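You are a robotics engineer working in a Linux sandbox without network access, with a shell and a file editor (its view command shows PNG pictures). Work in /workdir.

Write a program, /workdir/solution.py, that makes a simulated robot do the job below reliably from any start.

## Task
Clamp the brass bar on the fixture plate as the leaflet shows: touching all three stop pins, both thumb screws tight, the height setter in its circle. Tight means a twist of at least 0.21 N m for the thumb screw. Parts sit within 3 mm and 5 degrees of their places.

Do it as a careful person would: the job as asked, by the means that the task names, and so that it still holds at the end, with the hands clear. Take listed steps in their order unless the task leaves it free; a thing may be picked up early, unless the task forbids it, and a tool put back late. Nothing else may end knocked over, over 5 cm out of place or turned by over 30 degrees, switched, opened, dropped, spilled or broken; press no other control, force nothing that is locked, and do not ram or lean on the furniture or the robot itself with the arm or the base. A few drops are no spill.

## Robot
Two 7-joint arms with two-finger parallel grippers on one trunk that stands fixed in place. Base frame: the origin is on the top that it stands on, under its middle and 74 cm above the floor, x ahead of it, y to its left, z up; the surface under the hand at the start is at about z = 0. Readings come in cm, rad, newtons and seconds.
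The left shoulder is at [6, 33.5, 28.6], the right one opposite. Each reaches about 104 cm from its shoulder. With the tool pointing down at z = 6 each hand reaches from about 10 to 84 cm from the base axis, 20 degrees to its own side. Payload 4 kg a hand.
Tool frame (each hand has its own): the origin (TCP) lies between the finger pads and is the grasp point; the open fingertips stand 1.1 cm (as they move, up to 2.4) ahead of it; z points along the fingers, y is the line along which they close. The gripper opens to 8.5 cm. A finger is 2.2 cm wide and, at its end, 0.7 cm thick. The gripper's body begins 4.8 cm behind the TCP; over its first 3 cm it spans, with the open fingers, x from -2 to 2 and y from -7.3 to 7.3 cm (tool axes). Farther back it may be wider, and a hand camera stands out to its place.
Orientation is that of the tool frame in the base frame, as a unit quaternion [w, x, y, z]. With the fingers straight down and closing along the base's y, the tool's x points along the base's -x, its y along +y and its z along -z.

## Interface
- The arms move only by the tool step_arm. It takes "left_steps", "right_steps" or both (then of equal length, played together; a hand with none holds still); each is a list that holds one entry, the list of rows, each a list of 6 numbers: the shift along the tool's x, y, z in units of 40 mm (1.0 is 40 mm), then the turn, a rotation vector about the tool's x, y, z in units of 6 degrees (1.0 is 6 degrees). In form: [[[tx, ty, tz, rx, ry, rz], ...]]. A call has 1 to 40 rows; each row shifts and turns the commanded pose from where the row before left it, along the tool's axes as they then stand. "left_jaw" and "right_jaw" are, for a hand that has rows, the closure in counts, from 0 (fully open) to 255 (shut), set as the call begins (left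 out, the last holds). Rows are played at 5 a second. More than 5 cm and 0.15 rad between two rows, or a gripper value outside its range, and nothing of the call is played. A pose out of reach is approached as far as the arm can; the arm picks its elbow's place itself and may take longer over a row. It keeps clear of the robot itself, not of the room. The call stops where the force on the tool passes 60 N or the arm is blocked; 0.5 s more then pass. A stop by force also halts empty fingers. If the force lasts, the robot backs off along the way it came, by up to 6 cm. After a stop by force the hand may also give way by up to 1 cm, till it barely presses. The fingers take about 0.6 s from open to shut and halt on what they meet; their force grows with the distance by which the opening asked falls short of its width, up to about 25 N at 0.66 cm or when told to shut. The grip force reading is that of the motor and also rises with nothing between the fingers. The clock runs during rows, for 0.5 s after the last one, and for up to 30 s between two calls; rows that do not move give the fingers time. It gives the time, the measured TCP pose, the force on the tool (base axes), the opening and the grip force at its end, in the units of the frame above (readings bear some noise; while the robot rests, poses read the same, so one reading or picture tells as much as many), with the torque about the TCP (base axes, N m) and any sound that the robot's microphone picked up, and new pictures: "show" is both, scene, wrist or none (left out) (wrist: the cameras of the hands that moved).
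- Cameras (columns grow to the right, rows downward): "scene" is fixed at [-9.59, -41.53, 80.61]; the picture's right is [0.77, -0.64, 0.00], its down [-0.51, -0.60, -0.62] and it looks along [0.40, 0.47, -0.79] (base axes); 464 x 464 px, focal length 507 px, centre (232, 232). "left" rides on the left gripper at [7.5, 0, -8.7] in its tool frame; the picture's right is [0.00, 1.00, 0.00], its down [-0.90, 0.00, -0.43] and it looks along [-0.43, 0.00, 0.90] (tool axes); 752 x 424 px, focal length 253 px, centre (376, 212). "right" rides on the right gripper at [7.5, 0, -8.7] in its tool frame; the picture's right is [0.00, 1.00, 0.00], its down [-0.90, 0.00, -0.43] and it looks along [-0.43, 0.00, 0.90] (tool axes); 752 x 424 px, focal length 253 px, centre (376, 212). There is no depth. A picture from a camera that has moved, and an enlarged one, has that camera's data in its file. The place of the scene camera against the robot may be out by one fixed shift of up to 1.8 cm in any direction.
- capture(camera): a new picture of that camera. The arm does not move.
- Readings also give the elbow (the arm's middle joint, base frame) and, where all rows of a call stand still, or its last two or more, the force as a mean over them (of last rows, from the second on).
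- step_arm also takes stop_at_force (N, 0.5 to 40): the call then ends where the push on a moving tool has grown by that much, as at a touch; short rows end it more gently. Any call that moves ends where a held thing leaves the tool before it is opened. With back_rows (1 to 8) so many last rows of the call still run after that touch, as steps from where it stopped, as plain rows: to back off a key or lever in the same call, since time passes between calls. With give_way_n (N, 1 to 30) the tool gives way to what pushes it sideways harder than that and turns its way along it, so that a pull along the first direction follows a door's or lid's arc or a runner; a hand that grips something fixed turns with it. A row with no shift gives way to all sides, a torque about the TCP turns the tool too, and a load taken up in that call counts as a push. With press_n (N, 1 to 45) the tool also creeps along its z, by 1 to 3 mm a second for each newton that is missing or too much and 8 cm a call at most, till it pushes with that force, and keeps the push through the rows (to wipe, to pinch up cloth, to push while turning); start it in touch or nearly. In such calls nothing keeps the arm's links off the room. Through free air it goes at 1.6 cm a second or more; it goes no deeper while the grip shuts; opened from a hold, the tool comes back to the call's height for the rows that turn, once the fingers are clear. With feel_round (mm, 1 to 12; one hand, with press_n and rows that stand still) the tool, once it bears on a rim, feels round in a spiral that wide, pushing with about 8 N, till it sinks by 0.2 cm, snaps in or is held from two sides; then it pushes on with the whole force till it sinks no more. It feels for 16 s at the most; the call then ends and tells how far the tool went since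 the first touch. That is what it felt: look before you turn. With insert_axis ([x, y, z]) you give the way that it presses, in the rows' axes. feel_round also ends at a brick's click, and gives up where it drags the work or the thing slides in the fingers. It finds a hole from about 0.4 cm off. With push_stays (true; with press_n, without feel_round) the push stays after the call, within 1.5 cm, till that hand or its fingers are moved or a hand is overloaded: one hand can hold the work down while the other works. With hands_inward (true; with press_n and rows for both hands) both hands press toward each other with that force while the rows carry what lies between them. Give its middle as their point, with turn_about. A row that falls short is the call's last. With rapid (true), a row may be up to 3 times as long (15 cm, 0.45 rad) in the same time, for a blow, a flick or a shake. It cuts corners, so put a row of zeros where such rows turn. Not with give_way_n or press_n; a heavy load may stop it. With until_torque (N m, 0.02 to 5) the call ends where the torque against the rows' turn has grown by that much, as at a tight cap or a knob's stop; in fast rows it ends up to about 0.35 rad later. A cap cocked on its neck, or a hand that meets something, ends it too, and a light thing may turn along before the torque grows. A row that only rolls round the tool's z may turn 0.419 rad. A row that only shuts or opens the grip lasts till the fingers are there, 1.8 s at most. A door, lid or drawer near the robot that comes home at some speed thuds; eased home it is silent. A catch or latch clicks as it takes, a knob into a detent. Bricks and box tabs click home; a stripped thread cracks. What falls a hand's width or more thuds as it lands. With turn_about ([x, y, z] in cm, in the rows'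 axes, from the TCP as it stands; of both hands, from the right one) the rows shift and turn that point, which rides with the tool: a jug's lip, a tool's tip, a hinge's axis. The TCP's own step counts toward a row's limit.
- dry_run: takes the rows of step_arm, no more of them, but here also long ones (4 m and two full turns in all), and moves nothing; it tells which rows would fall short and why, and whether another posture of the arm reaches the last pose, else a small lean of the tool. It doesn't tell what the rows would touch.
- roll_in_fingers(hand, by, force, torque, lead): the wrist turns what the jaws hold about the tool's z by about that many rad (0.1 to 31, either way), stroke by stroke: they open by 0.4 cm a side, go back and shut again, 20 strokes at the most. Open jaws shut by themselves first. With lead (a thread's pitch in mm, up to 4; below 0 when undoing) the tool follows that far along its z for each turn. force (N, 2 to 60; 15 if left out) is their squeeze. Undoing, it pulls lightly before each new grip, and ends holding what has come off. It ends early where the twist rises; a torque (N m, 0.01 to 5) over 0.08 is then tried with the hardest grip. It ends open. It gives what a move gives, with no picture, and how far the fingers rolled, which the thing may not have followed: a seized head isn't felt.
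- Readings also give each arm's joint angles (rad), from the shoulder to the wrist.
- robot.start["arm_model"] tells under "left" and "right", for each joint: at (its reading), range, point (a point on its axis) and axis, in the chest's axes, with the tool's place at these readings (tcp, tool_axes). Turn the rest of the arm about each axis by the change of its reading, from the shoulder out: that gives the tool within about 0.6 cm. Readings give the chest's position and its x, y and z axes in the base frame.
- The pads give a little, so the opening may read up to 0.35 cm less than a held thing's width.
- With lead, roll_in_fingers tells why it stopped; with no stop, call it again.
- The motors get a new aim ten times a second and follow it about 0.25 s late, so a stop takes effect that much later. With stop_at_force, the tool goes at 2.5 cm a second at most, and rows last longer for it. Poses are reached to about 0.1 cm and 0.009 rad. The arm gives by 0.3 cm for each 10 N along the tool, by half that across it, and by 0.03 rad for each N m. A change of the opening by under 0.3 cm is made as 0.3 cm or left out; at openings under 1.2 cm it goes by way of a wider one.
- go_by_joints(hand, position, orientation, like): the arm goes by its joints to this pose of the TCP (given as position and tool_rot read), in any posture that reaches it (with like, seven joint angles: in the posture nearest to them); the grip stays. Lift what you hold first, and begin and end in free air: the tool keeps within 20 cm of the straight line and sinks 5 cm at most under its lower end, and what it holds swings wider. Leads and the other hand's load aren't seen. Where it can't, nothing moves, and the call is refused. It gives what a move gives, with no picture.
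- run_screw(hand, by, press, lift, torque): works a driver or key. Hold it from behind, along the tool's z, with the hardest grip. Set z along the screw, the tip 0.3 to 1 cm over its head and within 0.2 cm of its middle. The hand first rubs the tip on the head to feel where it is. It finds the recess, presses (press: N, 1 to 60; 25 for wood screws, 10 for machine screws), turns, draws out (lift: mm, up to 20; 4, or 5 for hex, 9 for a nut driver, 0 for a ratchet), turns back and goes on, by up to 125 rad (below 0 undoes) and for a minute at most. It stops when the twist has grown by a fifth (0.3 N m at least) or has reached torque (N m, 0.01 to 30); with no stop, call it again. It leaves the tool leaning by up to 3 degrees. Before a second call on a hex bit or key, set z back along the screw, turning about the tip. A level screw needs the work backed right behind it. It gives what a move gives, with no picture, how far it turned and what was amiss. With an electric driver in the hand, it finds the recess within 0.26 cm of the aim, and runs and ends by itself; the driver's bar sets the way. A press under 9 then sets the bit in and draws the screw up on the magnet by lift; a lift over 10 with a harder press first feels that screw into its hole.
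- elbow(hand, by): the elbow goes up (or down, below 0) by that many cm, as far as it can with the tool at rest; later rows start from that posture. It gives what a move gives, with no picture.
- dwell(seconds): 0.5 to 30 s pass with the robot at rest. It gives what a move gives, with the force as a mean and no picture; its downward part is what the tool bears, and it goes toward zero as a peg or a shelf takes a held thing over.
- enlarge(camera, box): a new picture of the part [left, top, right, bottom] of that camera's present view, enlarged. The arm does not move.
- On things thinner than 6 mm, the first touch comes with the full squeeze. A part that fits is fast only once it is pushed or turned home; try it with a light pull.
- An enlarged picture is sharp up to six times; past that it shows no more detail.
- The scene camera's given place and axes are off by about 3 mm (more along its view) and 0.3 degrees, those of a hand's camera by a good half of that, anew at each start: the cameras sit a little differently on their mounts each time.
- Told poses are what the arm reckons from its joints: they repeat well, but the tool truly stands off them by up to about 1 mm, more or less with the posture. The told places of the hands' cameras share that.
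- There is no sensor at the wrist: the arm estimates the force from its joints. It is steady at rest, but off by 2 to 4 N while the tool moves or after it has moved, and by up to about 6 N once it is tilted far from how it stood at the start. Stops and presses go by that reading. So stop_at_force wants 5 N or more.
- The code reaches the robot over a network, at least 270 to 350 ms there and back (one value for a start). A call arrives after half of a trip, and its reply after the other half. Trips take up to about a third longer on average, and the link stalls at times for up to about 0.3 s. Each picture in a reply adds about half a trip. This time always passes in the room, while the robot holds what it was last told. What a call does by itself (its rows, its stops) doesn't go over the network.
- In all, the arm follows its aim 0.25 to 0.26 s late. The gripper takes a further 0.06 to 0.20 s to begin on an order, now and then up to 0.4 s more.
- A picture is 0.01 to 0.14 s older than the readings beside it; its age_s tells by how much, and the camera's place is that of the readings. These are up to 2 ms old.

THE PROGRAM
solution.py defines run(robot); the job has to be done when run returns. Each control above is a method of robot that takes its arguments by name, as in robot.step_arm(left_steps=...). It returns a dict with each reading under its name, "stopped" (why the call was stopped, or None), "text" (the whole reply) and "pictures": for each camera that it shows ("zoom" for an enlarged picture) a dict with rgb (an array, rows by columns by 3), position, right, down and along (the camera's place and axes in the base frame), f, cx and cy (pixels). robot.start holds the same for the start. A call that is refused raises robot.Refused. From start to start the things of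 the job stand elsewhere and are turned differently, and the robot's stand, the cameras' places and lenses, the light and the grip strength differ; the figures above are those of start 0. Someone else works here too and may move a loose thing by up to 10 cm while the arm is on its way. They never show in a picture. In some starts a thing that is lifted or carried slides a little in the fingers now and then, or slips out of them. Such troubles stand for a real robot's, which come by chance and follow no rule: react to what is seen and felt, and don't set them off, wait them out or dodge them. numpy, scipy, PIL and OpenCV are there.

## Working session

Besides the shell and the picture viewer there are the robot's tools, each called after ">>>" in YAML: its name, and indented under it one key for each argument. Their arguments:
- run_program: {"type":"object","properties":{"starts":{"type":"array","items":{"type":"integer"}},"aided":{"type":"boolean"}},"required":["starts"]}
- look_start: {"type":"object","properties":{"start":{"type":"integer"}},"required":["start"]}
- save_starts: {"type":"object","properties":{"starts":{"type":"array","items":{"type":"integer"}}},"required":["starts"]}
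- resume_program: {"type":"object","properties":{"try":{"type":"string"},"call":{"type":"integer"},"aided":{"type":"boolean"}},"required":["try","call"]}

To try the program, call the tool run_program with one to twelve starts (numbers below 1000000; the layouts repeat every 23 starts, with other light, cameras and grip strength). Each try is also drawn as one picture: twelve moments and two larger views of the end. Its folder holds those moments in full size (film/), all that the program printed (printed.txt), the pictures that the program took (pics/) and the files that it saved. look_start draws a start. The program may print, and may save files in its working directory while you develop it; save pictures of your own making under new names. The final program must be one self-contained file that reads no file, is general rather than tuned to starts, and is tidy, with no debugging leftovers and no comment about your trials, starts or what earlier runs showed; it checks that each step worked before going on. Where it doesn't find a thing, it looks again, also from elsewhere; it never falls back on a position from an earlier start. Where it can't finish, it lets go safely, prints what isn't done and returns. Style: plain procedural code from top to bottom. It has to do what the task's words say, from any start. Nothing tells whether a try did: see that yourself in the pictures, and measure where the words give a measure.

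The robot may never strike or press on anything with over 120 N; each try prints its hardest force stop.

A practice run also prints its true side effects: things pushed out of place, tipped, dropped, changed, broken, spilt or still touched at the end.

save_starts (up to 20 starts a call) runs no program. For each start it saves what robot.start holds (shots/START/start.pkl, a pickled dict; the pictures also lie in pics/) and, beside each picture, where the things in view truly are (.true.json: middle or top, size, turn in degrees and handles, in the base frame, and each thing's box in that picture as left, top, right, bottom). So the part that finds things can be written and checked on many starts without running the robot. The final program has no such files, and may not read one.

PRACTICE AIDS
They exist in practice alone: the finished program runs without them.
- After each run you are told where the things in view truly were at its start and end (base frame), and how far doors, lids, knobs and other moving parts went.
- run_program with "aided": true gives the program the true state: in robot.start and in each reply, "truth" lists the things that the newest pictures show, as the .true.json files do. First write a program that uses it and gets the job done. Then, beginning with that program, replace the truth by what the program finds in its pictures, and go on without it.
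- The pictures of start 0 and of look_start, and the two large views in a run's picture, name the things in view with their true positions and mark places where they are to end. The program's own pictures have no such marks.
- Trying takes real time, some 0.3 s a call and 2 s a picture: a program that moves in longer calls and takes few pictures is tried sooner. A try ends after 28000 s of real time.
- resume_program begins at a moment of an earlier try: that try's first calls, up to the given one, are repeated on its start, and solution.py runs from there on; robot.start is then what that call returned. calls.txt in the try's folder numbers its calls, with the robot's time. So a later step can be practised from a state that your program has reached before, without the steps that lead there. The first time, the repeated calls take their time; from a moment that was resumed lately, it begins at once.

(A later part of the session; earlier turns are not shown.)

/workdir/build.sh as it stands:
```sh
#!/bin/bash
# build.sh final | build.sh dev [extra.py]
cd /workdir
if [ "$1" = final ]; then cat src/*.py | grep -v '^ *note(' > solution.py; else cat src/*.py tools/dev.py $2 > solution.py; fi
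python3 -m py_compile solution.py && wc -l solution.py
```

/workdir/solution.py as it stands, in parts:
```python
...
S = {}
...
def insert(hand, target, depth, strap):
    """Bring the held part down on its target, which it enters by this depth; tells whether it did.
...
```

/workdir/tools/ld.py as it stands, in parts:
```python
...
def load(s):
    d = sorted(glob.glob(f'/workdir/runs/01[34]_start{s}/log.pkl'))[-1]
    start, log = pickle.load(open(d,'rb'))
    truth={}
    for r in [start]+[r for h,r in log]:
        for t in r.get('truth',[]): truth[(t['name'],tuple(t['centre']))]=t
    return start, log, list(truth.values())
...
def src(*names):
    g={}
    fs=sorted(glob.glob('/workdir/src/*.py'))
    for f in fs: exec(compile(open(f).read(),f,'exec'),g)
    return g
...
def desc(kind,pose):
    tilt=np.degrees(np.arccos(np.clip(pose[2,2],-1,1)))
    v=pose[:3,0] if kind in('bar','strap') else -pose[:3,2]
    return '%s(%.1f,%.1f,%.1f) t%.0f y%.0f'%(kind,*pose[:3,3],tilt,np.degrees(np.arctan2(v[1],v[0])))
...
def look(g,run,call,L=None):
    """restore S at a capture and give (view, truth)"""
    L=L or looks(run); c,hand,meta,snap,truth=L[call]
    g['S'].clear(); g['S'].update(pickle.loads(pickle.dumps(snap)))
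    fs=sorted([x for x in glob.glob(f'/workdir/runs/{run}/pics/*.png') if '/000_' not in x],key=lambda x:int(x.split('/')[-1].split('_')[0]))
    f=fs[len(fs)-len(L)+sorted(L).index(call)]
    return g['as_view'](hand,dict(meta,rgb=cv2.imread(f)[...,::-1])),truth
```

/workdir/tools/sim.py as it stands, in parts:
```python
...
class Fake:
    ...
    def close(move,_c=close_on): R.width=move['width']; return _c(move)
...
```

```bash
cd /workdir; cp /tmp/final_v3.py solution.py; cat > /tmp/u51.py <<'EOF'
import sys; sys.path.insert(0,'/workdir/tools')
from ld import *
import glob, pickle
g=src(); g['note']=lambda *a:None; S=g['S']
f=glob.glob('/workdir/runs/038_start129/S_*.pkl')[0]
S.update(pickle.load(open(f,'rb')))
for kind,goal in g['goals']():
    S['avoided']=[]
    for i in range(8):
        part,move=g['next_move'](kind,goal)
        if move is None: print(kind,'NO MOVE'); break
        print(kind,':',desc(part['kind'],part['pose']),move['hand'],'->',desc(part['kind'],move['target']),'final' if move['final'] else '', 'cramped' if move['cramped'] else '', round(move['merit'],1))
        part['pose']=move['target']
        if move['final']: part['home']=goal; break
EOF
time timeout 200 python3 /tmp/u51.py
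```

```text
button : button(43.8,-10.7,1.1) t0 y-18 right -> button(32.3,-17.8,1.8) t0 y-180 final  11.3
button : button(41.5,-8.0,0.8) t90 y179 right -> button(50.4,6.0,0.8) t90 y-180   10.2
button : button(8.3,3.0,1.1) t0 y-131 right -> button(15.0,2.0,1.1) t0 y-180   7.7
button : button(15.0,2.0,1.1) t0 y-180 left -> button(29.7,-17.8,1.8) t0 y-180 final  11.0
button : button(50.4,6.0,0.8) t90 y-180 left -> button(51.0,6.0,1.1) t0 y-180   6.2
button : button(51.0,6.0,1.1) t0 y-180 left -> button(31.0,-24.5,1.8) t0 y-180 final  11.0
pin : pin(45.4,-17.7,1.8) t0 y-38 right -> pin(34.1,-18.0,2.2) t0 y-180 final  10.7
pin : pin(26.4,-4.5,1.8) t0 y177 right -> pin(34.1,-24.0,2.2) t0 y-180 final  10.8
pin : pin(8.8,-9.1,1.8) t0 y-129 left -> pin(15.0,-2.0,1.8) t0 y-180   9.9
pin : pin(15.0,-2.0,1.8) t0 y-180 right -> pin(29.5,-15.3,2.2) t0 y-180 final  11.5
post : post(41.4,-16.7,2.1) t0 y-115 right -> post(31.0,-10.0,2.8) t0 y-180 final  12.5
post : post(45.6,-4.8,2.1) t0 y-170 left -> post(31.0,-32.0,2.8) t0 y-180 final  12.1
bar : bar(31.0,-44.7,0.6) t0 y82 right -> bar(31.0,-21.0,3.5) t0 y-90 final  11.7
strap : strap(18.2,-16.5,0.6) t0 y-76 left -> strap(31.0,-28.9,4.7) t0 y-90 final  11.7
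strap : strap(15.0,-48.4,0.6) t0 y163 right -> strap(15.0,-3.0,0.6) t0 y180   9.1
strap : strap(15.0,-3.0,0.6) t0 y180 right -> strap(31.0,-13.1,4.7) t0 y90 final  11.7
screw : screw(41.1,-36.3,1.6) t90 y-124 right -> screw(31.0,-28.6,4.9) t0 y-130 final  7.2
screw : screw(34.3,-62.2,1.5) t90 y-17 right -> screw(13.3,-1.3,1.6) t90 y135   9.2
screw : screw(13.3,-1.3,1.6) t90 y135 left -> screw(31.0,-13.4,4.9) t0 y-130 final  8.4
setter : setter(25.7,-58.8,1.0) t0 y-94 right -> setter(31.0,-20.9,5.1) t0 y-130 final  12.1
real	0m5.624s
user	0m5.767s
sys	0m0.050s
```

```bash
cd /workdir; ./build.sh final; cmp solution.py /tmp/final_v3.py && echo same
```

```text
2135 solution.py
same
```

>>> run_program:
  starts: [129,152,156,157,158,160,161,162,163,164,165,166]

```text
start 129: the program ran to its end; ended at 1385 s after 505 calls; force stops 0; side effects: none; picture: runs/039_start129/film.png
truly, at the start (base frame, cm): rest button middle [43.9, -10.7, 1.1], turned -36.0 degrees; stop pin middle [26.4, -4.6, 1.8], turned 10.0 degrees; rest button middle [41.5, -8.0, 0.8], turned 88.0 degrees; stop pin middle [8.8, -9.2, 1.8], turned -123.0 degrees; rest button middle [8.3, 2.9, 1.1], turned 118.0 degrees; stop pin middle [45.5, -17.7, 1.8], turned -164.0 degrees; brass bar middle [31.0, -44.8, 0.6], turned 82.0 degrees; heel post middle [41.4, -16.7, 2.1], turned -5.0 degrees; clamp strap middle [18.1, -16.6, 0.6], turned -76.0 degrees; heel post middle [45.6, -4.8, 2.1], turned -94.0 degrees; clamp strap middle [14.9, -48.6, 0.6], turned 163.0 degrees; height setter middle [25.7, -58.9, 1.0], turned -68.0 degrees; thumb screw middle [34.1, -63.0, 1.6], turned -20.0 degrees; thumb screw middle [41.2, -36.2, 1.6], turned -126.0 degrees; clamping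 leaflet middle [58.7, -25.4, 13.3], turned -90.0 degrees
truly, at the end (base frame, cm): stop pin middle [34.1, -24.0, 2.3], turned 23.0 degrees; stop pin middle [29.5, -15.3, 2.3], turned -67.0 degrees; rest button middle [31.0, -24.5, 1.9], turned 43.0 degrees; stop pin middle [34.1, -18.0, 2.3], turned -151.0 degrees; brass bar middle [31.1, -20.9, 3.6], turned 90.0 degrees; heel post middle [31.0, -10.0, 2.9], turned -20.0 degrees; clamp strap middle [31.0, -28.9, 4.8], turned -90.0 degrees; heel post middle [31.0, -32.0, 2.9], turned -79.0 degrees; clamp strap middle [31.0, -13.1, 4.8], turned 90.0 degrees; height setter middle [31.2, -21.1, 5.2], turned 52.0 degrees; thumb screw middle [31.0, -13.4, 4.5], turned 63.0 degrees; thumb screw middle [31.0, -28.6, 4.5], turned -140.0 degrees; fan middle [39.5, 47.0, 1.4], turned -90.0 degrees; cover middle [29.0, 41.5, 0.8], turned -90.0 degrees; speed knob middle [39.5, 38.5, 0.9], turned -90.0 degrees; controller leaflet middle [58.4, 65.0, 13.3], turned -90.0 degrees
Done.

start 152: the program ran to its end; ended at 1441 s after 541 calls; force stops 0; side effects: none; picture: runs/039_start152/film.png
truly, at the start (base frame, cm): rest button middle [43.9, -10.7, 1.1], turned -36.0 degrees; stop pin middle [26.4, -4.6, 1.8], turned 10.0 degrees; rest button middle [41.5, -8.0, 0.8], turned 88.0 degrees; stop pin middle [8.8, -9.2, 1.8], turned -123.0 degrees; rest button middle [8.3, 2.9, 1.1], turned 118.0 degrees; stop pin middle [45.5, -17.7, 1.8], turned -164.0 degrees; brass bar middle [31.0, -44.8, 0.6], turned 82.0 degrees; heel post middle [41.4, -16.7, 2.1], turned -5.0 degrees; clamp strap middle [18.1, -16.6, 0.6], turned -76.0 degrees; heel post middle [45.6, -4.8, 2.1], turned -94.0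 degrees; clamp strap middle [14.9, -48.6, 0.6], turned 163.0 degrees; height setter middle [25.7, -58.9, 1.0], turned -68.0 degrees; thumb screw middle [34.1, -63.0, 1.6], turned -20.0 degrees; thumb screw middle [41.2, -36.2, 1.6], turned -126.0 degrees; clamping leaflet middle [58.7, -25.4, 13.3], turned -90.0 degrees
truly, at the end (base frame, cm): rest button middle [32.3, -17.8, 1.9], turned -51.0 degrees; stop pin middle [34.2, -24.0, 2.3], turned 23.0 degrees; rest button middle [29.7, -17.8, 1.9], turned -170.0 degrees; stop pin middle [29.5, -15.4, 2.3], turned -146.0 degrees; rest button middle [31.0, -24.5, 1.9], turned 41.0 degrees; stop pin middle [34.1, -18.0, 2.3], turned -149.0 degrees; brass bar middle [31.1, -20.9, 3.6], turned 90.0 degrees; heel post middle [31.0, -10.0, 2.9], turned -35.0 degrees; clamp strap middle [31.0, -28.9, 4.8], turned -90.0 degrees; heel post middle [31.0, -32.0, 2.9], turned -86.0 degrees; clamp strap middle [31.1, -13.1, 4.8], turned 90.0 degrees; height setter middle [31.0, -21.0, 5.2], turned 22.0 degrees; thumb screw middle [31.0, -13.4, 4.5], turned 39.0 degrees; thumb screw middle [31.0, -28.6, 4.5], turned -151.0 degrees
A pin left the fingers; looking for it.
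A post left the fingers; looking for it.
Done.

start 156: the program ran to its end; ended at 1243 s after 452 calls; force stops 0; side effects: none; picture: runs/039_start156/film.png
truly, at the start (base frame, cm): rest button middle [41.8, 24.5, 1.1], turned 9.0 degrees; stop pin middle [42.9, -3.4, 1.8], turned -69.0 degrees; rest button middle [13.5, 14.3, 0.8], turned 109.0 degrees; stop pin middle [39.7, 10.1, 1.8], turned -70.0 degrees; rest button middle [13.7, -16.3, 1.1], turned -171.0 degrees; stop pin middle [16.4, -2.2, 1.8], turned 50.0 degrees; brass bar middle [18.5, -25.8, 0.6], turned 149.0 degrees; heel post middle [33.3, 27.8, 2.1], turned 165.0 degrees; clamp strap middle [30.6, -24.9, 0.6], turned 13.0 degrees; heel post middle [39.3, -8.1, 2.1], turned 124.0 degrees; clamp strap middle [49.5, -29.7, 0.6], turned -4.0 degrees; height setter middle [51.6, -37.0, 1.0], turned -165.0 degrees; thumb screw middle [38.3, -15.8, 1.6], turned -32.0 degrees; thumb screw middle [17.7, -34.9, 1.6], turned -133.0 degrees; clamping leaflet middle [56.5, -5.0, 13.3], turned -86.0 degrees
truly, at the end (base frame, cm): stop pin middle [24.5, -0.4, 2.3], turned -40.0 degrees; rest button middle [26.0, -9.5, 1.9], turned 32.0 degrees; stop pin middle [29.2, -9.0, 2.3], turned -43.0 degrees; rest button middle [24.7, -2.8, 1.9], turned -142.0 degrees; stop pin middle [29.2, -3.0, 2.3], turned -42.0 degrees; brass bar middle [26.1, -5.9, 3.6], turned 90.0 degrees; heel post middle [26.0, -17.0, 2.9], turned 123.0 degrees; clamp strap middle [26.1, -13.9, 4.8], turned -92.0 degrees; clamp strap middle [26.0, 1.9, 4.8], turned 90.0 degrees; height setter middle [26.1, -5.9, 5.2], turned -166.0 degrees; thumb screw middle [26.0, 1.6, 4.5], turned 7.0 degrees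; thumb screw middle [26.0, -13.6, 4.5], turned 32.0 degrees; speed knob middle [34.5, 53.5, 0.9], turned -90.0 degrees; cover middle [24.0, 56.5, 0.8], turned -90.0 degrees; fan middle [34.5, 62.0, 1.4], turned -90.0 degrees
Done.

start 157: the program ran to its end; ended at 1329 s after 469 calls; force stops 0; side effects: none; picture: runs/039_start157/film.png
truly, at the start (base frame, cm): rest button middle [37.2, -3.0, 1.1], turned 146.0 degrees; stop pin middle [18.6, -5.6, 1.8], turned 69.0 degrees; rest button middle [40.3, 5.2, 1.1], turned 43.0 degrees; stop pin middle [37.2, -10.8, 1.8], turned 173.0 degrees; stop pin middle [9.9, -7.9, 1.8], turned 99.0 degrees; brass bar middle [37.0, -27.0, 0.6], turned -141.0 degrees; heel post middle [13.5, 27.3, 2.1], turned -12.0 degrees; clamp strap middle [52.4, -42.8, 0.6], turned 27.0 degrees; heel post middle [18.0, 31.5, 2.1], turned 153.0 degrees; clamp strap middle [12.9, -23.5, 0.6], turned 125.0 degrees; height setter middle [55.1, -32.7, 1.0], turned -75.0 degrees; thumb screw middle [18.0, -35.0, 1.6], turned -70.0 degrees; thumb screw middle [22.9, -25.3, 1.6], turned 161.0 degrees; clamping leaflet middle [55.8, -2.4, 13.3], turned -97.0 degrees
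truly, at the end (base frame, cm): stop pin middle [24.5, -0.4, 2.3], turned 145.0 degrees; stop pin middle [29.1, -3.0, 2.3], turned -171.0 degrees; rest button middle [26.0, -9.5, 1.9], turned -171.0 degrees; stop pin middle [29.1, -9.0, 2.3], turned 131.0 degrees; brass bar middle [26.1, -5.9, 3.6], turned -90.0 degrees; heel post middle [26.0, -17.0, 2.9], turned 33.0 degrees; clamp strap middle [26.0, -13.9, 4.8], turned -90.0 degrees; heel post middle [26.0, 5.0, 2.9], turned 154.0 degrees; clamp strap middle [26.1, 1.9, 4.8], turned 91.0 degrees; height setter middle [26.1, -6.0, 5.2], turned -75.0 degrees; thumb screw middle [26.0, 1.6, 4.5], turned 9.0 degrees; thumb screw middle [26.0, -13.6, 4.5], turned 42.0 degrees; speed knob middle [34.5, 53.5, 0.9], turned -90.0 degrees; cover middle [24.0, 56.5, 0.8], turned -90.0 degrees; fan middle [34.5, 62.0, 1.4], turned -90.0 degrees
Done.

start 158: the program ran to its end; ended at 1490 s after 549 calls; force stops 0; side effects: none; picture: runs/039_start158/film.png
truly, at the start (base frame, cm): rest button middle [11.8, 19.7, 1.1], turned 26.0 degrees; stop pin middle [19.0, 41.4, 1.8], turned 89.0 degrees; rest button middle [20.8, 20.5, 0.8], turned -86.0 degrees; stop pin middle [24.1, 25.5, 1.8], turned -138.0 degrees; rest button middle [44.6, 11.6, 1.1], turned 120.0 degrees; stop pin middle [29.6, 42.4, 1.8], turned -99.0 degrees; brass bar middle [22.6, -11.6, 0.6], turned -88.0 degrees; heel post middle [43.5, 16.6, 2.1], turned -55.0 degrees; clamp strap middle [44.4, -7.6, 0.6], turned -77.0 degrees; heel post middle [46.9, 40.2, 2.1], turned -168.0 degrees; clamp strap middle [53.5, -19.4, 0.6], turned -169.0 degrees; height setter middle [19.5, -24.5, 1.0], turned 61.0 degrees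; thumb screw middle [49.8, -29.0, 1.6], turned 115.0 degrees; thumb screw middle [14.1, 6.7, 1.6], turned 36.0 degrees; clamping leaflet middle [61.8, 5.6, 13.3], turned -88.0 degrees; speed knob middle [39.5, 68.5, 0.9], turned -90.0 degrees
truly, at the end (base frame, cm): stop pin middle [29.5, 14.6, 2.3], turned 58.0 degrees; stop pin middle [34.2, 12.0, 2.3], turned 180.0 degrees; stop pin middle [34.2, 6.0, 2.3], turned -90.0 degrees; brass bar middle [31.1, 9.1, 3.6], turned -90.0 degrees; heel post middle [31.0, 20.0, 2.9], turned -40.0 degrees; clamp strap middle [31.1, 1.1, 4.8], turned -90.0 degrees; heel post middle [31.0, -2.0, 2.9], turned 131.0 degrees; clamp strap middle [31.1, 16.9, 4.8], turned 90.0 degrees; height setter middle [31.1, 9.0, 5.2], turned 136.0 degrees; thumb screw middle [31.0, 1.4, 4.5], turned -132.0 degrees; thumb screw middle [31.0, 16.6, 4.5], turned 41.0 degrees
Done.

start 160: the program ran to its end; ended at 1246 s after 450 calls; force stops 0; side effects: none; picture: runs/039_start160/film.png
truly, at the start (base frame, cm): rest button middle [16.8, 2.4, 1.1], turned -163.0 degrees; stop pin middle [42.5, 17.3, 1.8], turned 135.0 degrees; rest button middle [41.9, 12.2, 1.1], turned 77.0 degrees; stop pin middle [15.0, 8.1, 1.8], turned -57.0 degrees; rest button middle [23.0, 1.6, 1.1], turned 56.0 degrees; stop pin middle [38.4, -13.7, 1.8], turned -166.0 degrees; brass bar middle [11.7, -6.1, 0.6], turned -124.0 degrees; heel post middle [31.2, 10.0, 2.1], turned 133.0 degrees; clamp strap middle [43.6, -20.5, 0.6], turned 104.0 degrees; heel post middle [43.0, -6.8, 2.1], turned -35.0 degrees; clamp strap middle [28.1, -45.9, 0.6], turned 180.0 degrees; height setter middle [29.9, -24.0, 1.0], turned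 84.0 degrees; thumb screw middle [21.4, -31.5, 1.6], turned -89.0 degrees; thumb screw middle [45.9, -30.8, 1.6], turned -61.0 degrees; clamping leaflet middle [60.6, -10.1, 13.3], turned -94.0 degrees
truly, at the end (base frame, cm): stop pin middle [29.5, -0.3, 2.3], turned 45.0 degrees; stop pin middle [34.2, -3.0, 2.3], turned -23.0 degrees; stop pin middle [34.2, -9.0, 2.3], turned -155.0 degrees; brass bar middle [31.1, -5.9, 3.6], turned -90.0 degrees; heel post middle [31.0, -17.0, 2.9], turned 57.0 degrees; clamp strap middle [30.9, -13.9, 4.8], turned -90.0 degrees; heel post middle [31.0, 5.0, 2.9], turned -34.0 degrees; clamp strap middle [31.0, 1.9, 4.8], turned 90.0 degrees; height setter middle [31.0, -5.9, 5.2], turned 113.0 degrees; thumb screw middle [31.0, -13.6, 4.5], turned 41.0 degrees; thumb screw middle [31.0, 1.6, 4.5], turned -51.0 degrees
Done.

start 161: the program ran to its end; ended at 1301 s after 475 calls; force stops 0; side effects: none; picture: runs/039_start161/film.png
truly, at the start (base frame, cm): rest button middle [18.8, 21.4, 1.1], turned 131.0 degrees; stop pin middle [15.9, 7.4, 1.8], turned 129.0 degrees; rest button middle [35.8, 4.4, 0.7], turned 79.0 degrees; stop pin middle [35.9, 14.6, 1.8], turned 34.0 degrees; rest button middle [40.9, 9.9, 1.1], turned 30.0 degrees; stop pin middle [40.0, 16.9, 1.8], turned 1.0 degrees; brass bar middle [22.3, -18.2, 0.6], turned -97.0 degrees; heel post middle [32.2, 18.6, 2.1], turned -118.0 degrees; clamp strap middle [12.5, 1.1, 0.6], turned 44.0 degrees; heel post middle [35.8, 0.5, 2.1], turned 142.0 degrees; clamp strap middle [38.2, -18.5, 0.6], turned 23.0 degrees; height setter middle [8.5, -21.8, 1.0], turned 27.0 degrees; thumb screw middle [37.6, -6.1, 1.6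], turned 140.0 degrees; thumb screw middle [8.3, -9.8, 1.6], turned 72.0 degrees; clamping leaflet middle [55.9, 6.6, 13.3], turned -96.0 degrees
truly, at the end (base frame, cm): rest button middle [24.7, 7.2, 1.9], turned 101.0 degrees; stop pin middle [24.5, 9.7, 2.3], turned -157.0 degrees; stop pin middle [29.2, 7.0, 2.3], turned -11.0 degrees; stop pin middle [29.2, 1.0, 2.3], turned 17.0 degrees; brass bar middle [26.1, 4.1, 3.6], turned -90.0 degrees; heel post middle [26.0, -7.0, 2.9], turned -87.0 degrees; clamp strap middle [26.0, 11.9, 4.8], turned 90.0 degrees; heel post middle [26.0, 15.0, 2.9], turned 158.0 degrees; clamp strap middle [25.9, -3.9, 4.8], turned -89.0 degrees; height setter middle [26.1, 4.0, 5.2], turned 71.0 degrees; thumb screw middle [26.0, -3.6, 4.5], turned -111.0 degrees; thumb screw middle [26.0, 11.6, 4.5], turned 23.0 degrees; speed knob middle [34.5, 63.5, 0.9], turned -90.0 degrees; cover middle [24.0, 66.5, 0.8], turned -90.0 degrees; fan middle [34.5, 72.0, 1.4], turned -90.0 degrees
Done.

start 162: the program ran to its end; ended at 1233 s after 437 calls; force stops 0; side effects: none; picture: runs/039_start162/film.png
truly, at the start (base frame, cm): stop pin middle [17.0, 11.5, 1.8], turned 163.0 degrees; rest button middle [19.1, 4.9, 1.1], turned -20.0 degrees; stop pin middle [42.3, 13.9, 1.8], turned -101.0 degrees; rest button middle [46.6, 9.7, 1.1], turned -127.0 degrees; stop pin middle [20.4, 14.8, 1.8], turned 28.0 degrees; brass bar middle [7.8, -19.3, 0.6], turned 147.0 degrees; heel post middle [27.5, 29.2, 3.1], turned 179.0 degrees; clamp strap middle [39.5, -44.2, 0.6], turned -102.0 degrees; heel post middle [47.4, 15.2, 2.1], turned 139.0 degrees; clamp strap middle [25.0, -20.0, 0.6], turned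 173.0 degrees; height setter middle [41.5, -10.6, 1.0], turned -142.0 degrees; thumb screw middle [39.3, -21.6, 1.6], turned -44.0 degrees; thumb screw middle [28.2, -27.9, 1.6], turned -112.0 degrees; clamping leaflet middle [61.5, 1.3, 13.3], turned -92.0 degrees; speed knob middle [39.5, 58.5, 0.9], turned -90.0 degrees
truly, at the end (base frame, cm): stop pin middle [29.5, 4.7, 2.3], turned 57.0 degrees; stop pin middle [34.2, 2.0, 2.3], turned -23.0 degrees; stop pin middle [34.2, -4.0, 2.3], turned 45.0 degrees; brass bar middle [31.1, -0.9, 3.6], turned -90.0 degrees; heel post middle [31.0, -12.0, 2.9], turned 179.0 degrees; clamp strap middle [30.9, -8.9, 4.8], turned -90.0 degrees; heel post middle [31.0, 10.0, 2.9], turned 170.0 degrees; clamp strap middle [31.0, 6.9, 4.8], turned 90.0 degrees; height setter middle [31.1, -0.9, 5.2], turned -173.0 degrees; thumb screw middle [31.0, 6.6, 4.5], turned 35.0 degrees; thumb screw middle [31.0, -8.6, 4.5], turned 11.0 degrees; cover middle [29.0, 61.5, 0.8], turned -90.0 degrees
A bar left the fingers; looking for it.
Done.

start 163: the program ran to its end; ended at 1368 s after 478 calls; force stops 0; side effects: none; picture: runs/039_start163/film.png
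truly, at the start (base frame, cm): rest button middle [43.4, -0.6, 1.1], turned 74.0 degrees; stop pin middle [45.7, 20.0, 1.8], turned -165.0 degrees; rest button middle [40.7, 2.9, 1.1], turned -16.0 degrees; stop pin middle [20.8, 2.7, 1.8], turned 19.0 degrees; rest button middle [44.9, 23.3, 1.1], turned 23.0 degrees; stop pin middle [26.3, -15.1, 1.8], turned 33.0 degrees; brass bar middle [26.1, -45.7, 0.6], turned 14.0 degrees; heel post middle [41.8, 9.2, 2.1], turned -100.0 degrees; clamp strap middle [26.3, -34.2, 0.6], turned 42.0 degrees; heel post middle [37.0, 38.3, 2.1], turned 148.0 degrees; clamp strap middle [14.7, -9.9, 0.6], turned 136.0 degrees; height setter middle [55.9, -15.4, 1.0], turned 175.0 degrees; thumb screw middle [32.6, -21.8, 1.6], turned 146.0 degrees; thumb screw middle [38.2, -40.1, 1.6], turned 132.0 degrees; clamping leaflet middle [58.5, 10.0, 13.3], turned -90.0 degrees
truly, at the end (base frame, cm): stop pin middle [34.1, -4.0, 2.3], turned 150.0 degrees; stop pin middle [34.2, 2.0, 2.3], turned 90.0 degrees; stop pin middle [29.5, 4.7, 2.3], turned 113.0 degrees; brass bar middle [31.1, -0.9, 3.6], turned -90.0 degrees; clamp strap middle [31.0, 6.9, 4.8], turned 90.0 degrees; heel post middle [31.0, -12.0, 2.9], turned 148.0 degrees; clamp strap middle [30.9, -8.9, 4.8], turned -90.0 degrees; height setter middle [31.1, -0.9, 5.2], turned -39.0 degrees; thumb screw middle [31.0, -8.6, 4.5], turned -121.0 degrees; thumb screw middle [31.0, 6.6, 4.5], turned 113.0 degrees; speed knob middle [39.5, 58.5, 0.9], turned -90.0 degrees; cover middle [29.0, 61.5, 0.8], turned -90.0 degrees; fan middle [39.5, 67.0, 1.4], turned -90.0 degrees
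A bar left the fingers; looking for it.
Done.

start 164: the program ran to its end; ended at 1460 s after 505 calls; force stops 0; side effects: none; picture: runs/039_start164/film.png
truly, at the start (base frame, cm): rest button middle [42.8, 16.4, 1.1], turned -124.0 degrees; stop pin middle [20.3, 10.8, 1.8], turned 101.0 degrees; rest button middle [20.1, 41.6, 1.1], turned -176.0 degrees; stop pin middle [42.9, 46.8, 1.8], turned -136.0 degrees; stop pin middle [37.5, 25.4, 1.8], turned 146.0 degrees; brass bar middle [13.4, 9.3, 0.6], turned -78.0 degrees; heel post middle [21.5, 24.4, 2.1], turned 85.0 degrees; clamp strap middle [54.9, -16.1, 0.6], turned 0.0 degrees; heel post middle [42.4, 40.6, 2.1], turned -59.0 degrees; clamp strap middle [42.0, -12.2, 0.6], turned 174.0 degrees; height setter middle [16.2, -7.6, 1.0], turned -179.0 degrees; thumb screw middle [31.2, -12.8, 1.6], turned -64.0 degrees; thumb screw middle [14.7, -16.7, 1.6], turned -40.0 degrees; speed knob middle [39.5, 68.5, 0.9], turned -90.0 degrees; fan middle [39.5, 77.0, 1.4], turned -90.0 degrees; cover middle [29.0, 71.5, 0.8], turned -90.0 degrees
truly, at the end (base frame, cm): rest button middle [32.3, 12.2, 1.9], turned -94.0 degrees; stop pin middle [34.2, 12.0, 2.3], turned -180.0 degrees; rest button middle [31.0, 5.5, 1.9], turned -158.0 degrees; stop pin middle [34.2, 6.0, 2.3], turned -121.0 degrees; rest button middle [29.7, 12.2, 1.9], turned 138.0 degrees; stop pin middle [29.5, 14.6, 2.3], turned -37.0 degrees; brass bar middle [31.1, 9.1, 3.6], turned -90.0 degrees; heel post middle [31.0, 20.0, 2.9], turned 71.0 degrees; clamp strap middle [31.1, 16.9, 4.8], turned 90.0 degrees; heel post middle [31.0, -2.0, 2.9], turned -57.0 degrees; clamp strap middle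 [31.0, 1.1, 4.8], turned -90.0 degrees; height setter middle [31.1, 9.0, 5.2], turned -119.0 degrees; thumb screw middle [31.0, 1.4, 4.5], turned -141.0 degrees; thumb screw middle [31.0, 16.6, 4.5], turned 11.0 degrees; speed knob middle [39.5, 68.5, 0.9], turned -90.0 degrees; cover middle [29.0, 71.5, 0.8], turned -90.0 degrees
A button left the fingers; looking for it.
A pin left the fingers; looking for it.
Done.

start 165: the program ran to its end; ended at 1365 s after 480 calls; force stops 0; side effects: none; picture: runs/039_start165/film.png
truly, at the start (base frame, cm): rest button middle [19.3, 9.5, 1.1], turned -41.0 degrees; rest button middle [46.4, 18.3, 1.1], turned 72.0 degrees; stop pin middle [22.0, 40.0, 1.8], turned 97.0 degrees; rest button middle [47.0, 24.0, 1.1], turned -78.0 degrees; stop pin middle [26.4, 15.6, 1.8], turned 169.0 degrees; brass bar middle [16.7, -27.0, 0.6], turned 91.0 degrees; heel post middle [33.1, 18.8, 3.1], turned -61.0 degrees; clamp strap middle [44.3, 5.9, 0.6], turned 72.0 degrees; clamp strap middle [40.4, -44.1, 0.6], turned 117.0 degrees; height setter middle [41.3, -24.8, 1.0], turned 116.0 degrees; thumb screw middle [23.0, -41.7, 1.6], turned -73.0 degrees; thumb screw middle [40.4, -13.0, 1.1], turned 13.0 degrees; clamping leaflet middle [59.6, -4.6, 13.3], turned -91.0 degrees; speed knob middle [39.5, 58.5, 0.9], turned -90.0 degrees
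truly, at the end (base frame, cm): rest button middle [32.3, 2.2, 1.9], turned -71.0 degrees; stop pin middle [34.2, 2.0, 2.3], turned -117.0 degrees; stop pin middle [29.5, 4.6, 2.3], turned 51.0 degrees; stop pin middle [34.2, -4.0, 2.3], turned -178.0 degrees; brass bar middle [31.1, -0.9, 3.6], turned 90.0 degrees; heel post middle [31.0, 10.0, 2.9], turned -61.0 degrees; clamp strap middle [31.0, -8.9, 4.8], turned -88.0 degrees; heel post middle [31.0, -12.0, 2.9], turned -54.0 degrees; clamp strap middle [31.0, 6.9, 4.8], turned 90.0 degrees; height setter middle [31.1, -0.9, 5.2], turned 132.0 degrees; thumb screw middle [31.0, -8.6, 4.5], turned 41.0 degrees; thumb screw middle [31.0, 6.6, 4.5], turned 7.0 degrees; speed knob middle [39.5, 58.5, 0.9], turned -90.0 degrees; cover middle [29.0, 61.5, 0.8], turned -90.0 degrees; fan middle [39.5, 67.0, 1.4], turned -90.0 degrees
Done.

start 166: the program ran to its end; ended at 1674 s after 604 calls; force stops 0; side effects: none; picture: runs/039_start166/film.png
truly, at the start (base frame, cm): rest button middle [26.7, 43.2, 1.1], turned -134.0 degrees; stop pin middle [25.1, 47.1, 1.8], turned -138.0 degrees; stop pin middle [40.3, 44.5, 0.6], turned 0.0 degrees; rest button middle [44.8, 34.6, 1.1], turned 24.0 degrees; stop pin middle [45.3, 27.8, 1.8], turned 50.0 degrees; brass bar middle [42.3, -35.9, 0.6], turned -164.0 degrees; heel post middle [43.8, 19.3, 2.1], turned 67.0 degrees; clamp strap middle [51.6, -21.6, 0.6], turned 162.0 degrees; heel post middle [43.7, 15.3, 2.1], turned 58.0 degrees; clamp strap middle [31.8, -12.6, 0.6], turned -91.0 degrees; height setter middle [25.7, -24.5, 1.0], turned -40.0 degrees; thumb screw middle [16.1, -26.9, 1.6], turned 79.0 degrees; thumb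 screw middle [42.7, 9.3, 1.6], turned -39.0 degrees; clamping leaflet middle [59.0, 11.7, 13.3], turned -88.0 degrees
truly, at the end (base frame, cm): stop pin middle [29.5, 14.7, 2.3], turned -133.0 degrees; stop pin middle [34.2, 6.0, 2.3], turned 157.0 degrees; stop pin middle [34.2, 12.0, 2.3], turned 90.0 degrees; brass bar middle [31.1, 9.1, 3.6], turned -90.0 degrees; heel post middle [31.0, -2.0, 2.9], turned 8.0 degrees; clamp strap middle [31.0, 16.9, 4.8], turned 91.0 degrees; clamp strap middle [31.0, 1.1, 4.8], turned -90.0 degrees; height setter middle [31.0, 9.0, 5.2], turned 21.0 degrees; thumb screw middle [31.0, 1.4, 4.5], turned -154.0 degrees; thumb screw middle [31.0, 16.6, 4.5], turned 22.0 degrees; speed knob middle [39.5, 68.5, 0.9], turned -90.0 degrees; cover middle [29.0, 71.5, 0.8], turned -90.0 degrees; fan middle [39.5, 77.0, 1.4], turned -90.0 degrees
A button left the fingers; looking for it.
A button left the fingers; looking for it.
A pin left the fingers; looking for it.
A bar left the fingers; looking for it.
A bar left the fingers; looking for it.
A screw left the fingers; looking for it.
Done.
```

```bash
cd /workdir; python3 - <<'EOF'
import cv2,glob,numpy as np
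ims=[]; close=[]
for d in sorted(glob.glob('/workdir/runs/039_start*')):
    im=cv2.imread(d+'/film.png'); a=im[600:1000,120:520].copy(); cv2.putText(a,d[-3:],(5,25),0,.8,(255,255,255),2); ims.append(a)
    fs=sorted([x for x in glob.glob(d+'/pics/*.png')],key=lambda x:int(x.split('/')[-1].split('_')[0]))
    b=cv2.imread(fs[-1]); k=400/max(b.shape[:2]); b=cv2.resize(b,None,fx=k,fy=k,interpolation=cv2.INTER_AREA)
    c=np.zeros((300,400,3),np.uint8); c[:min(300,b.shape[0]),:b.shape[1]]=b[:300]; cv2.putText(c,d[-3:],(5,25),0,.8,(255,255,255),2); close.append(c)
cv2.imwrite('/workdir/view/ends.png',np.vstack([np.hstack(ims[i:i+4]) for i in range(0,12,4)]))
cv2.imwrite('/workdir/view/close.png',np.vstack([np.hstack(close[i:i+4]) for i in range(0,12,4)]))
EOF
cmp solution.py /tmp/final_v3.py && cmp solution.py runs/039_start166/solution.py && echo same
```

```text
same
```

View /workdir/view/ends.png

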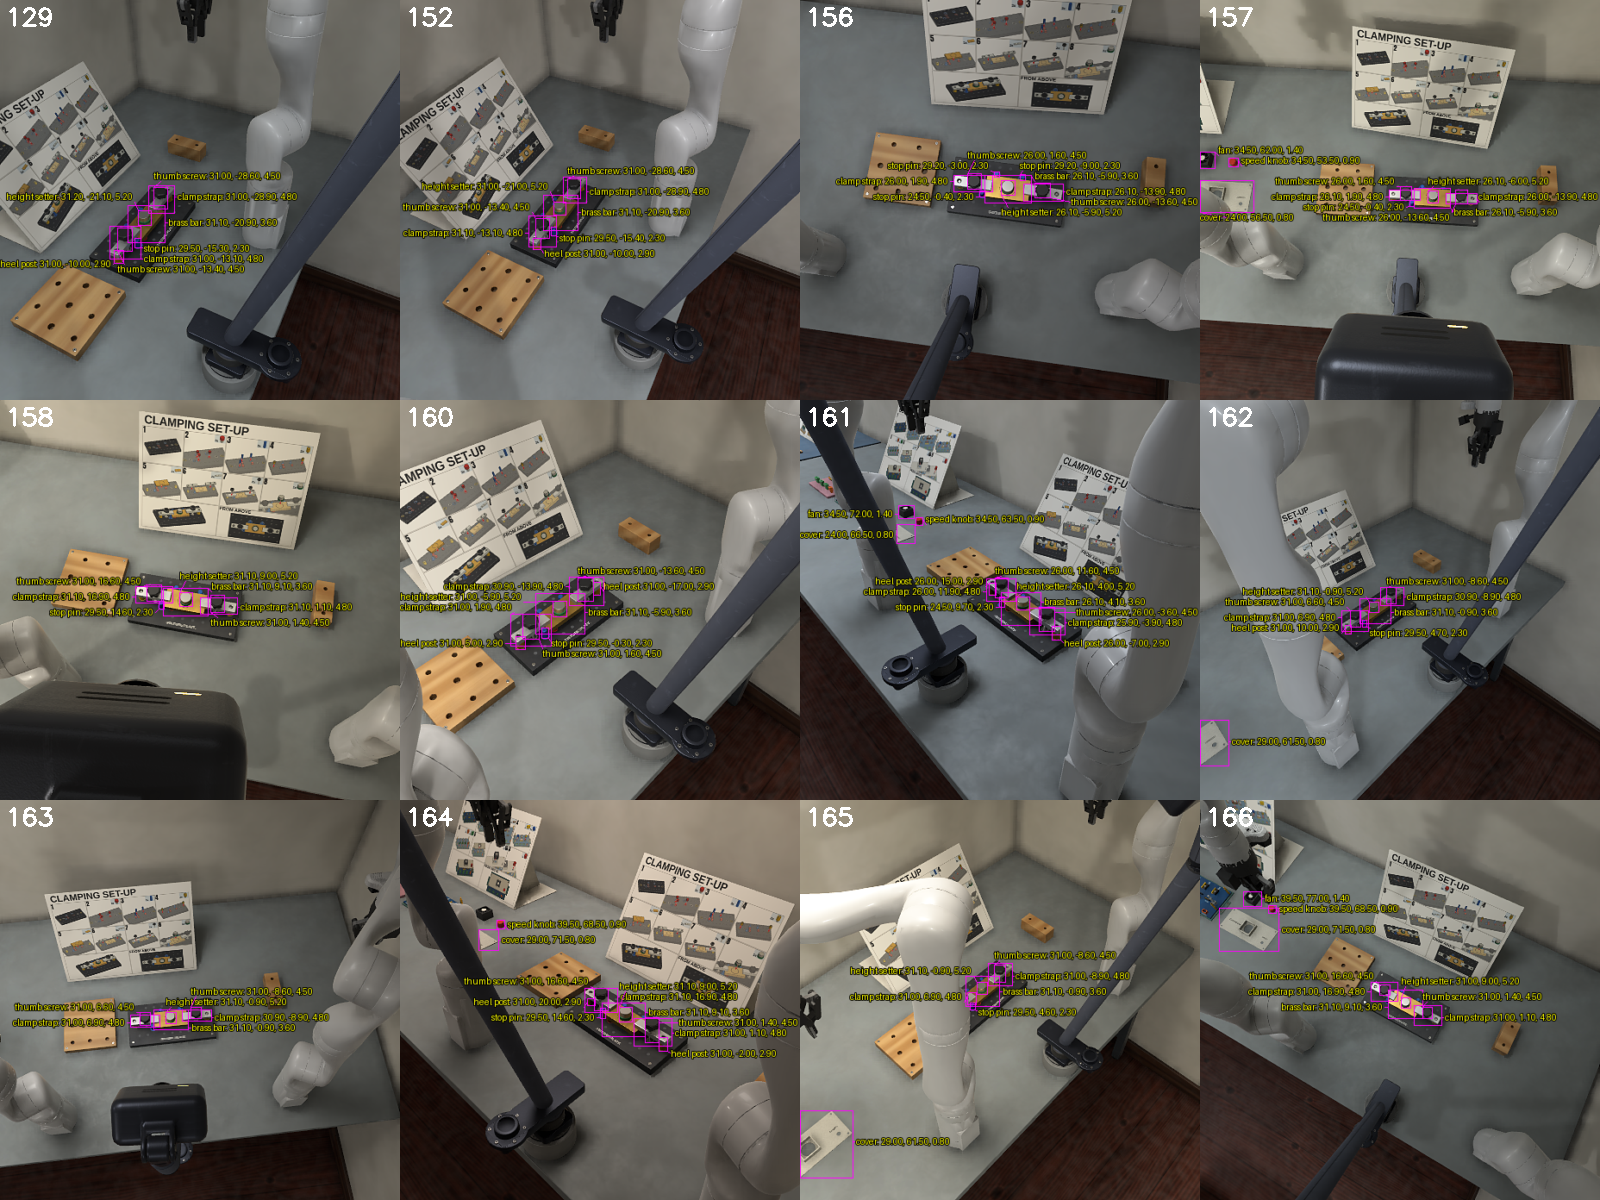

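View /workdir/view/close.png

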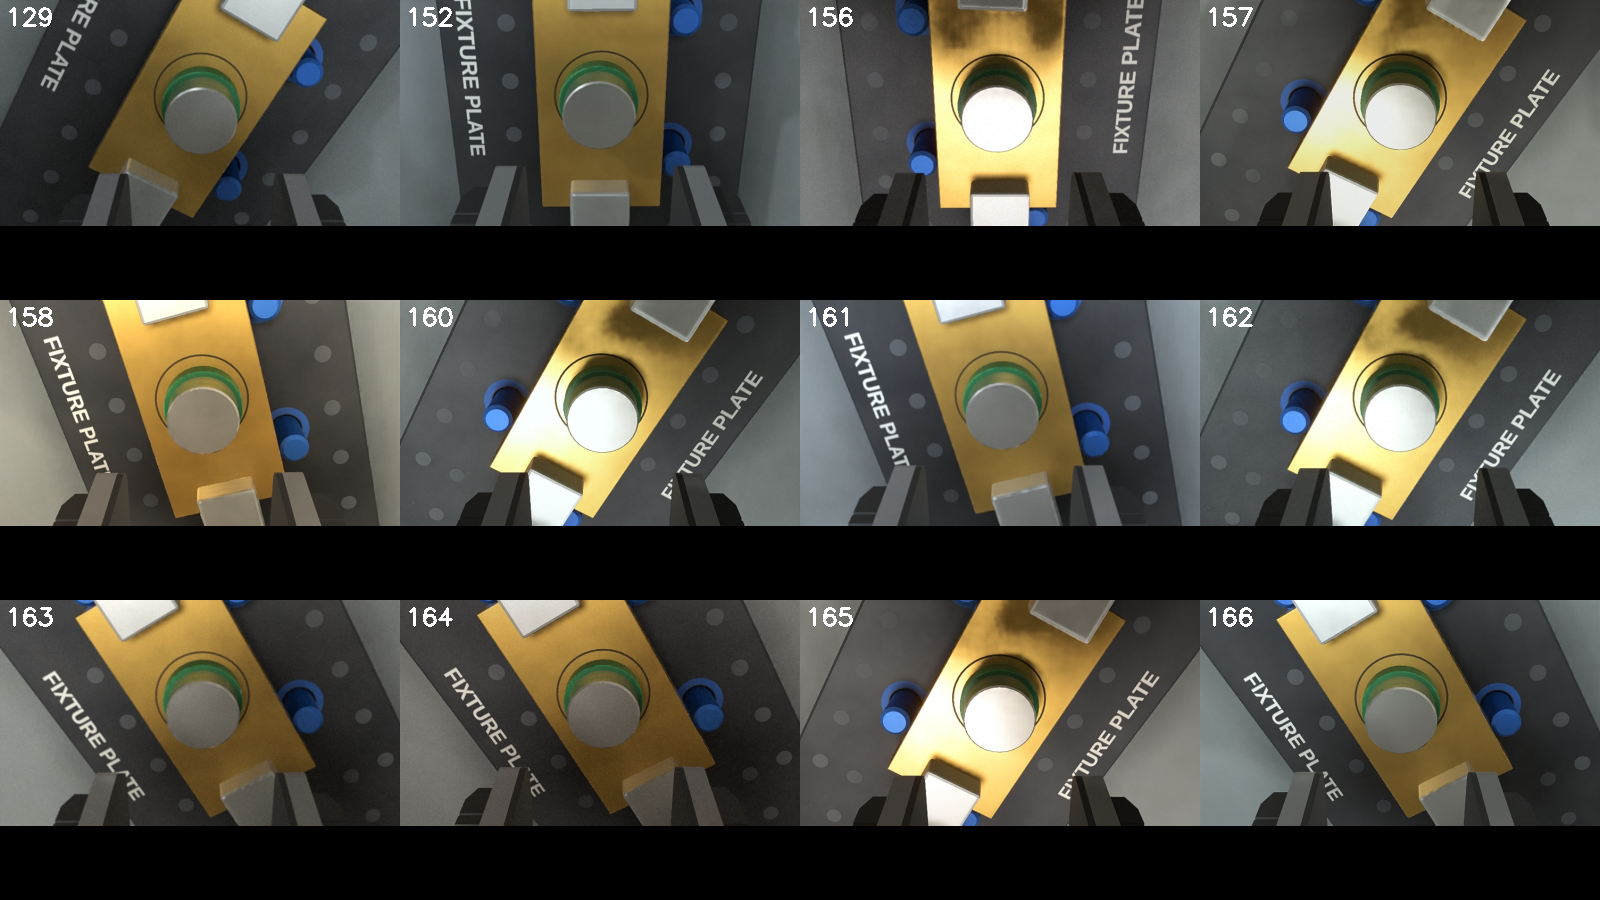

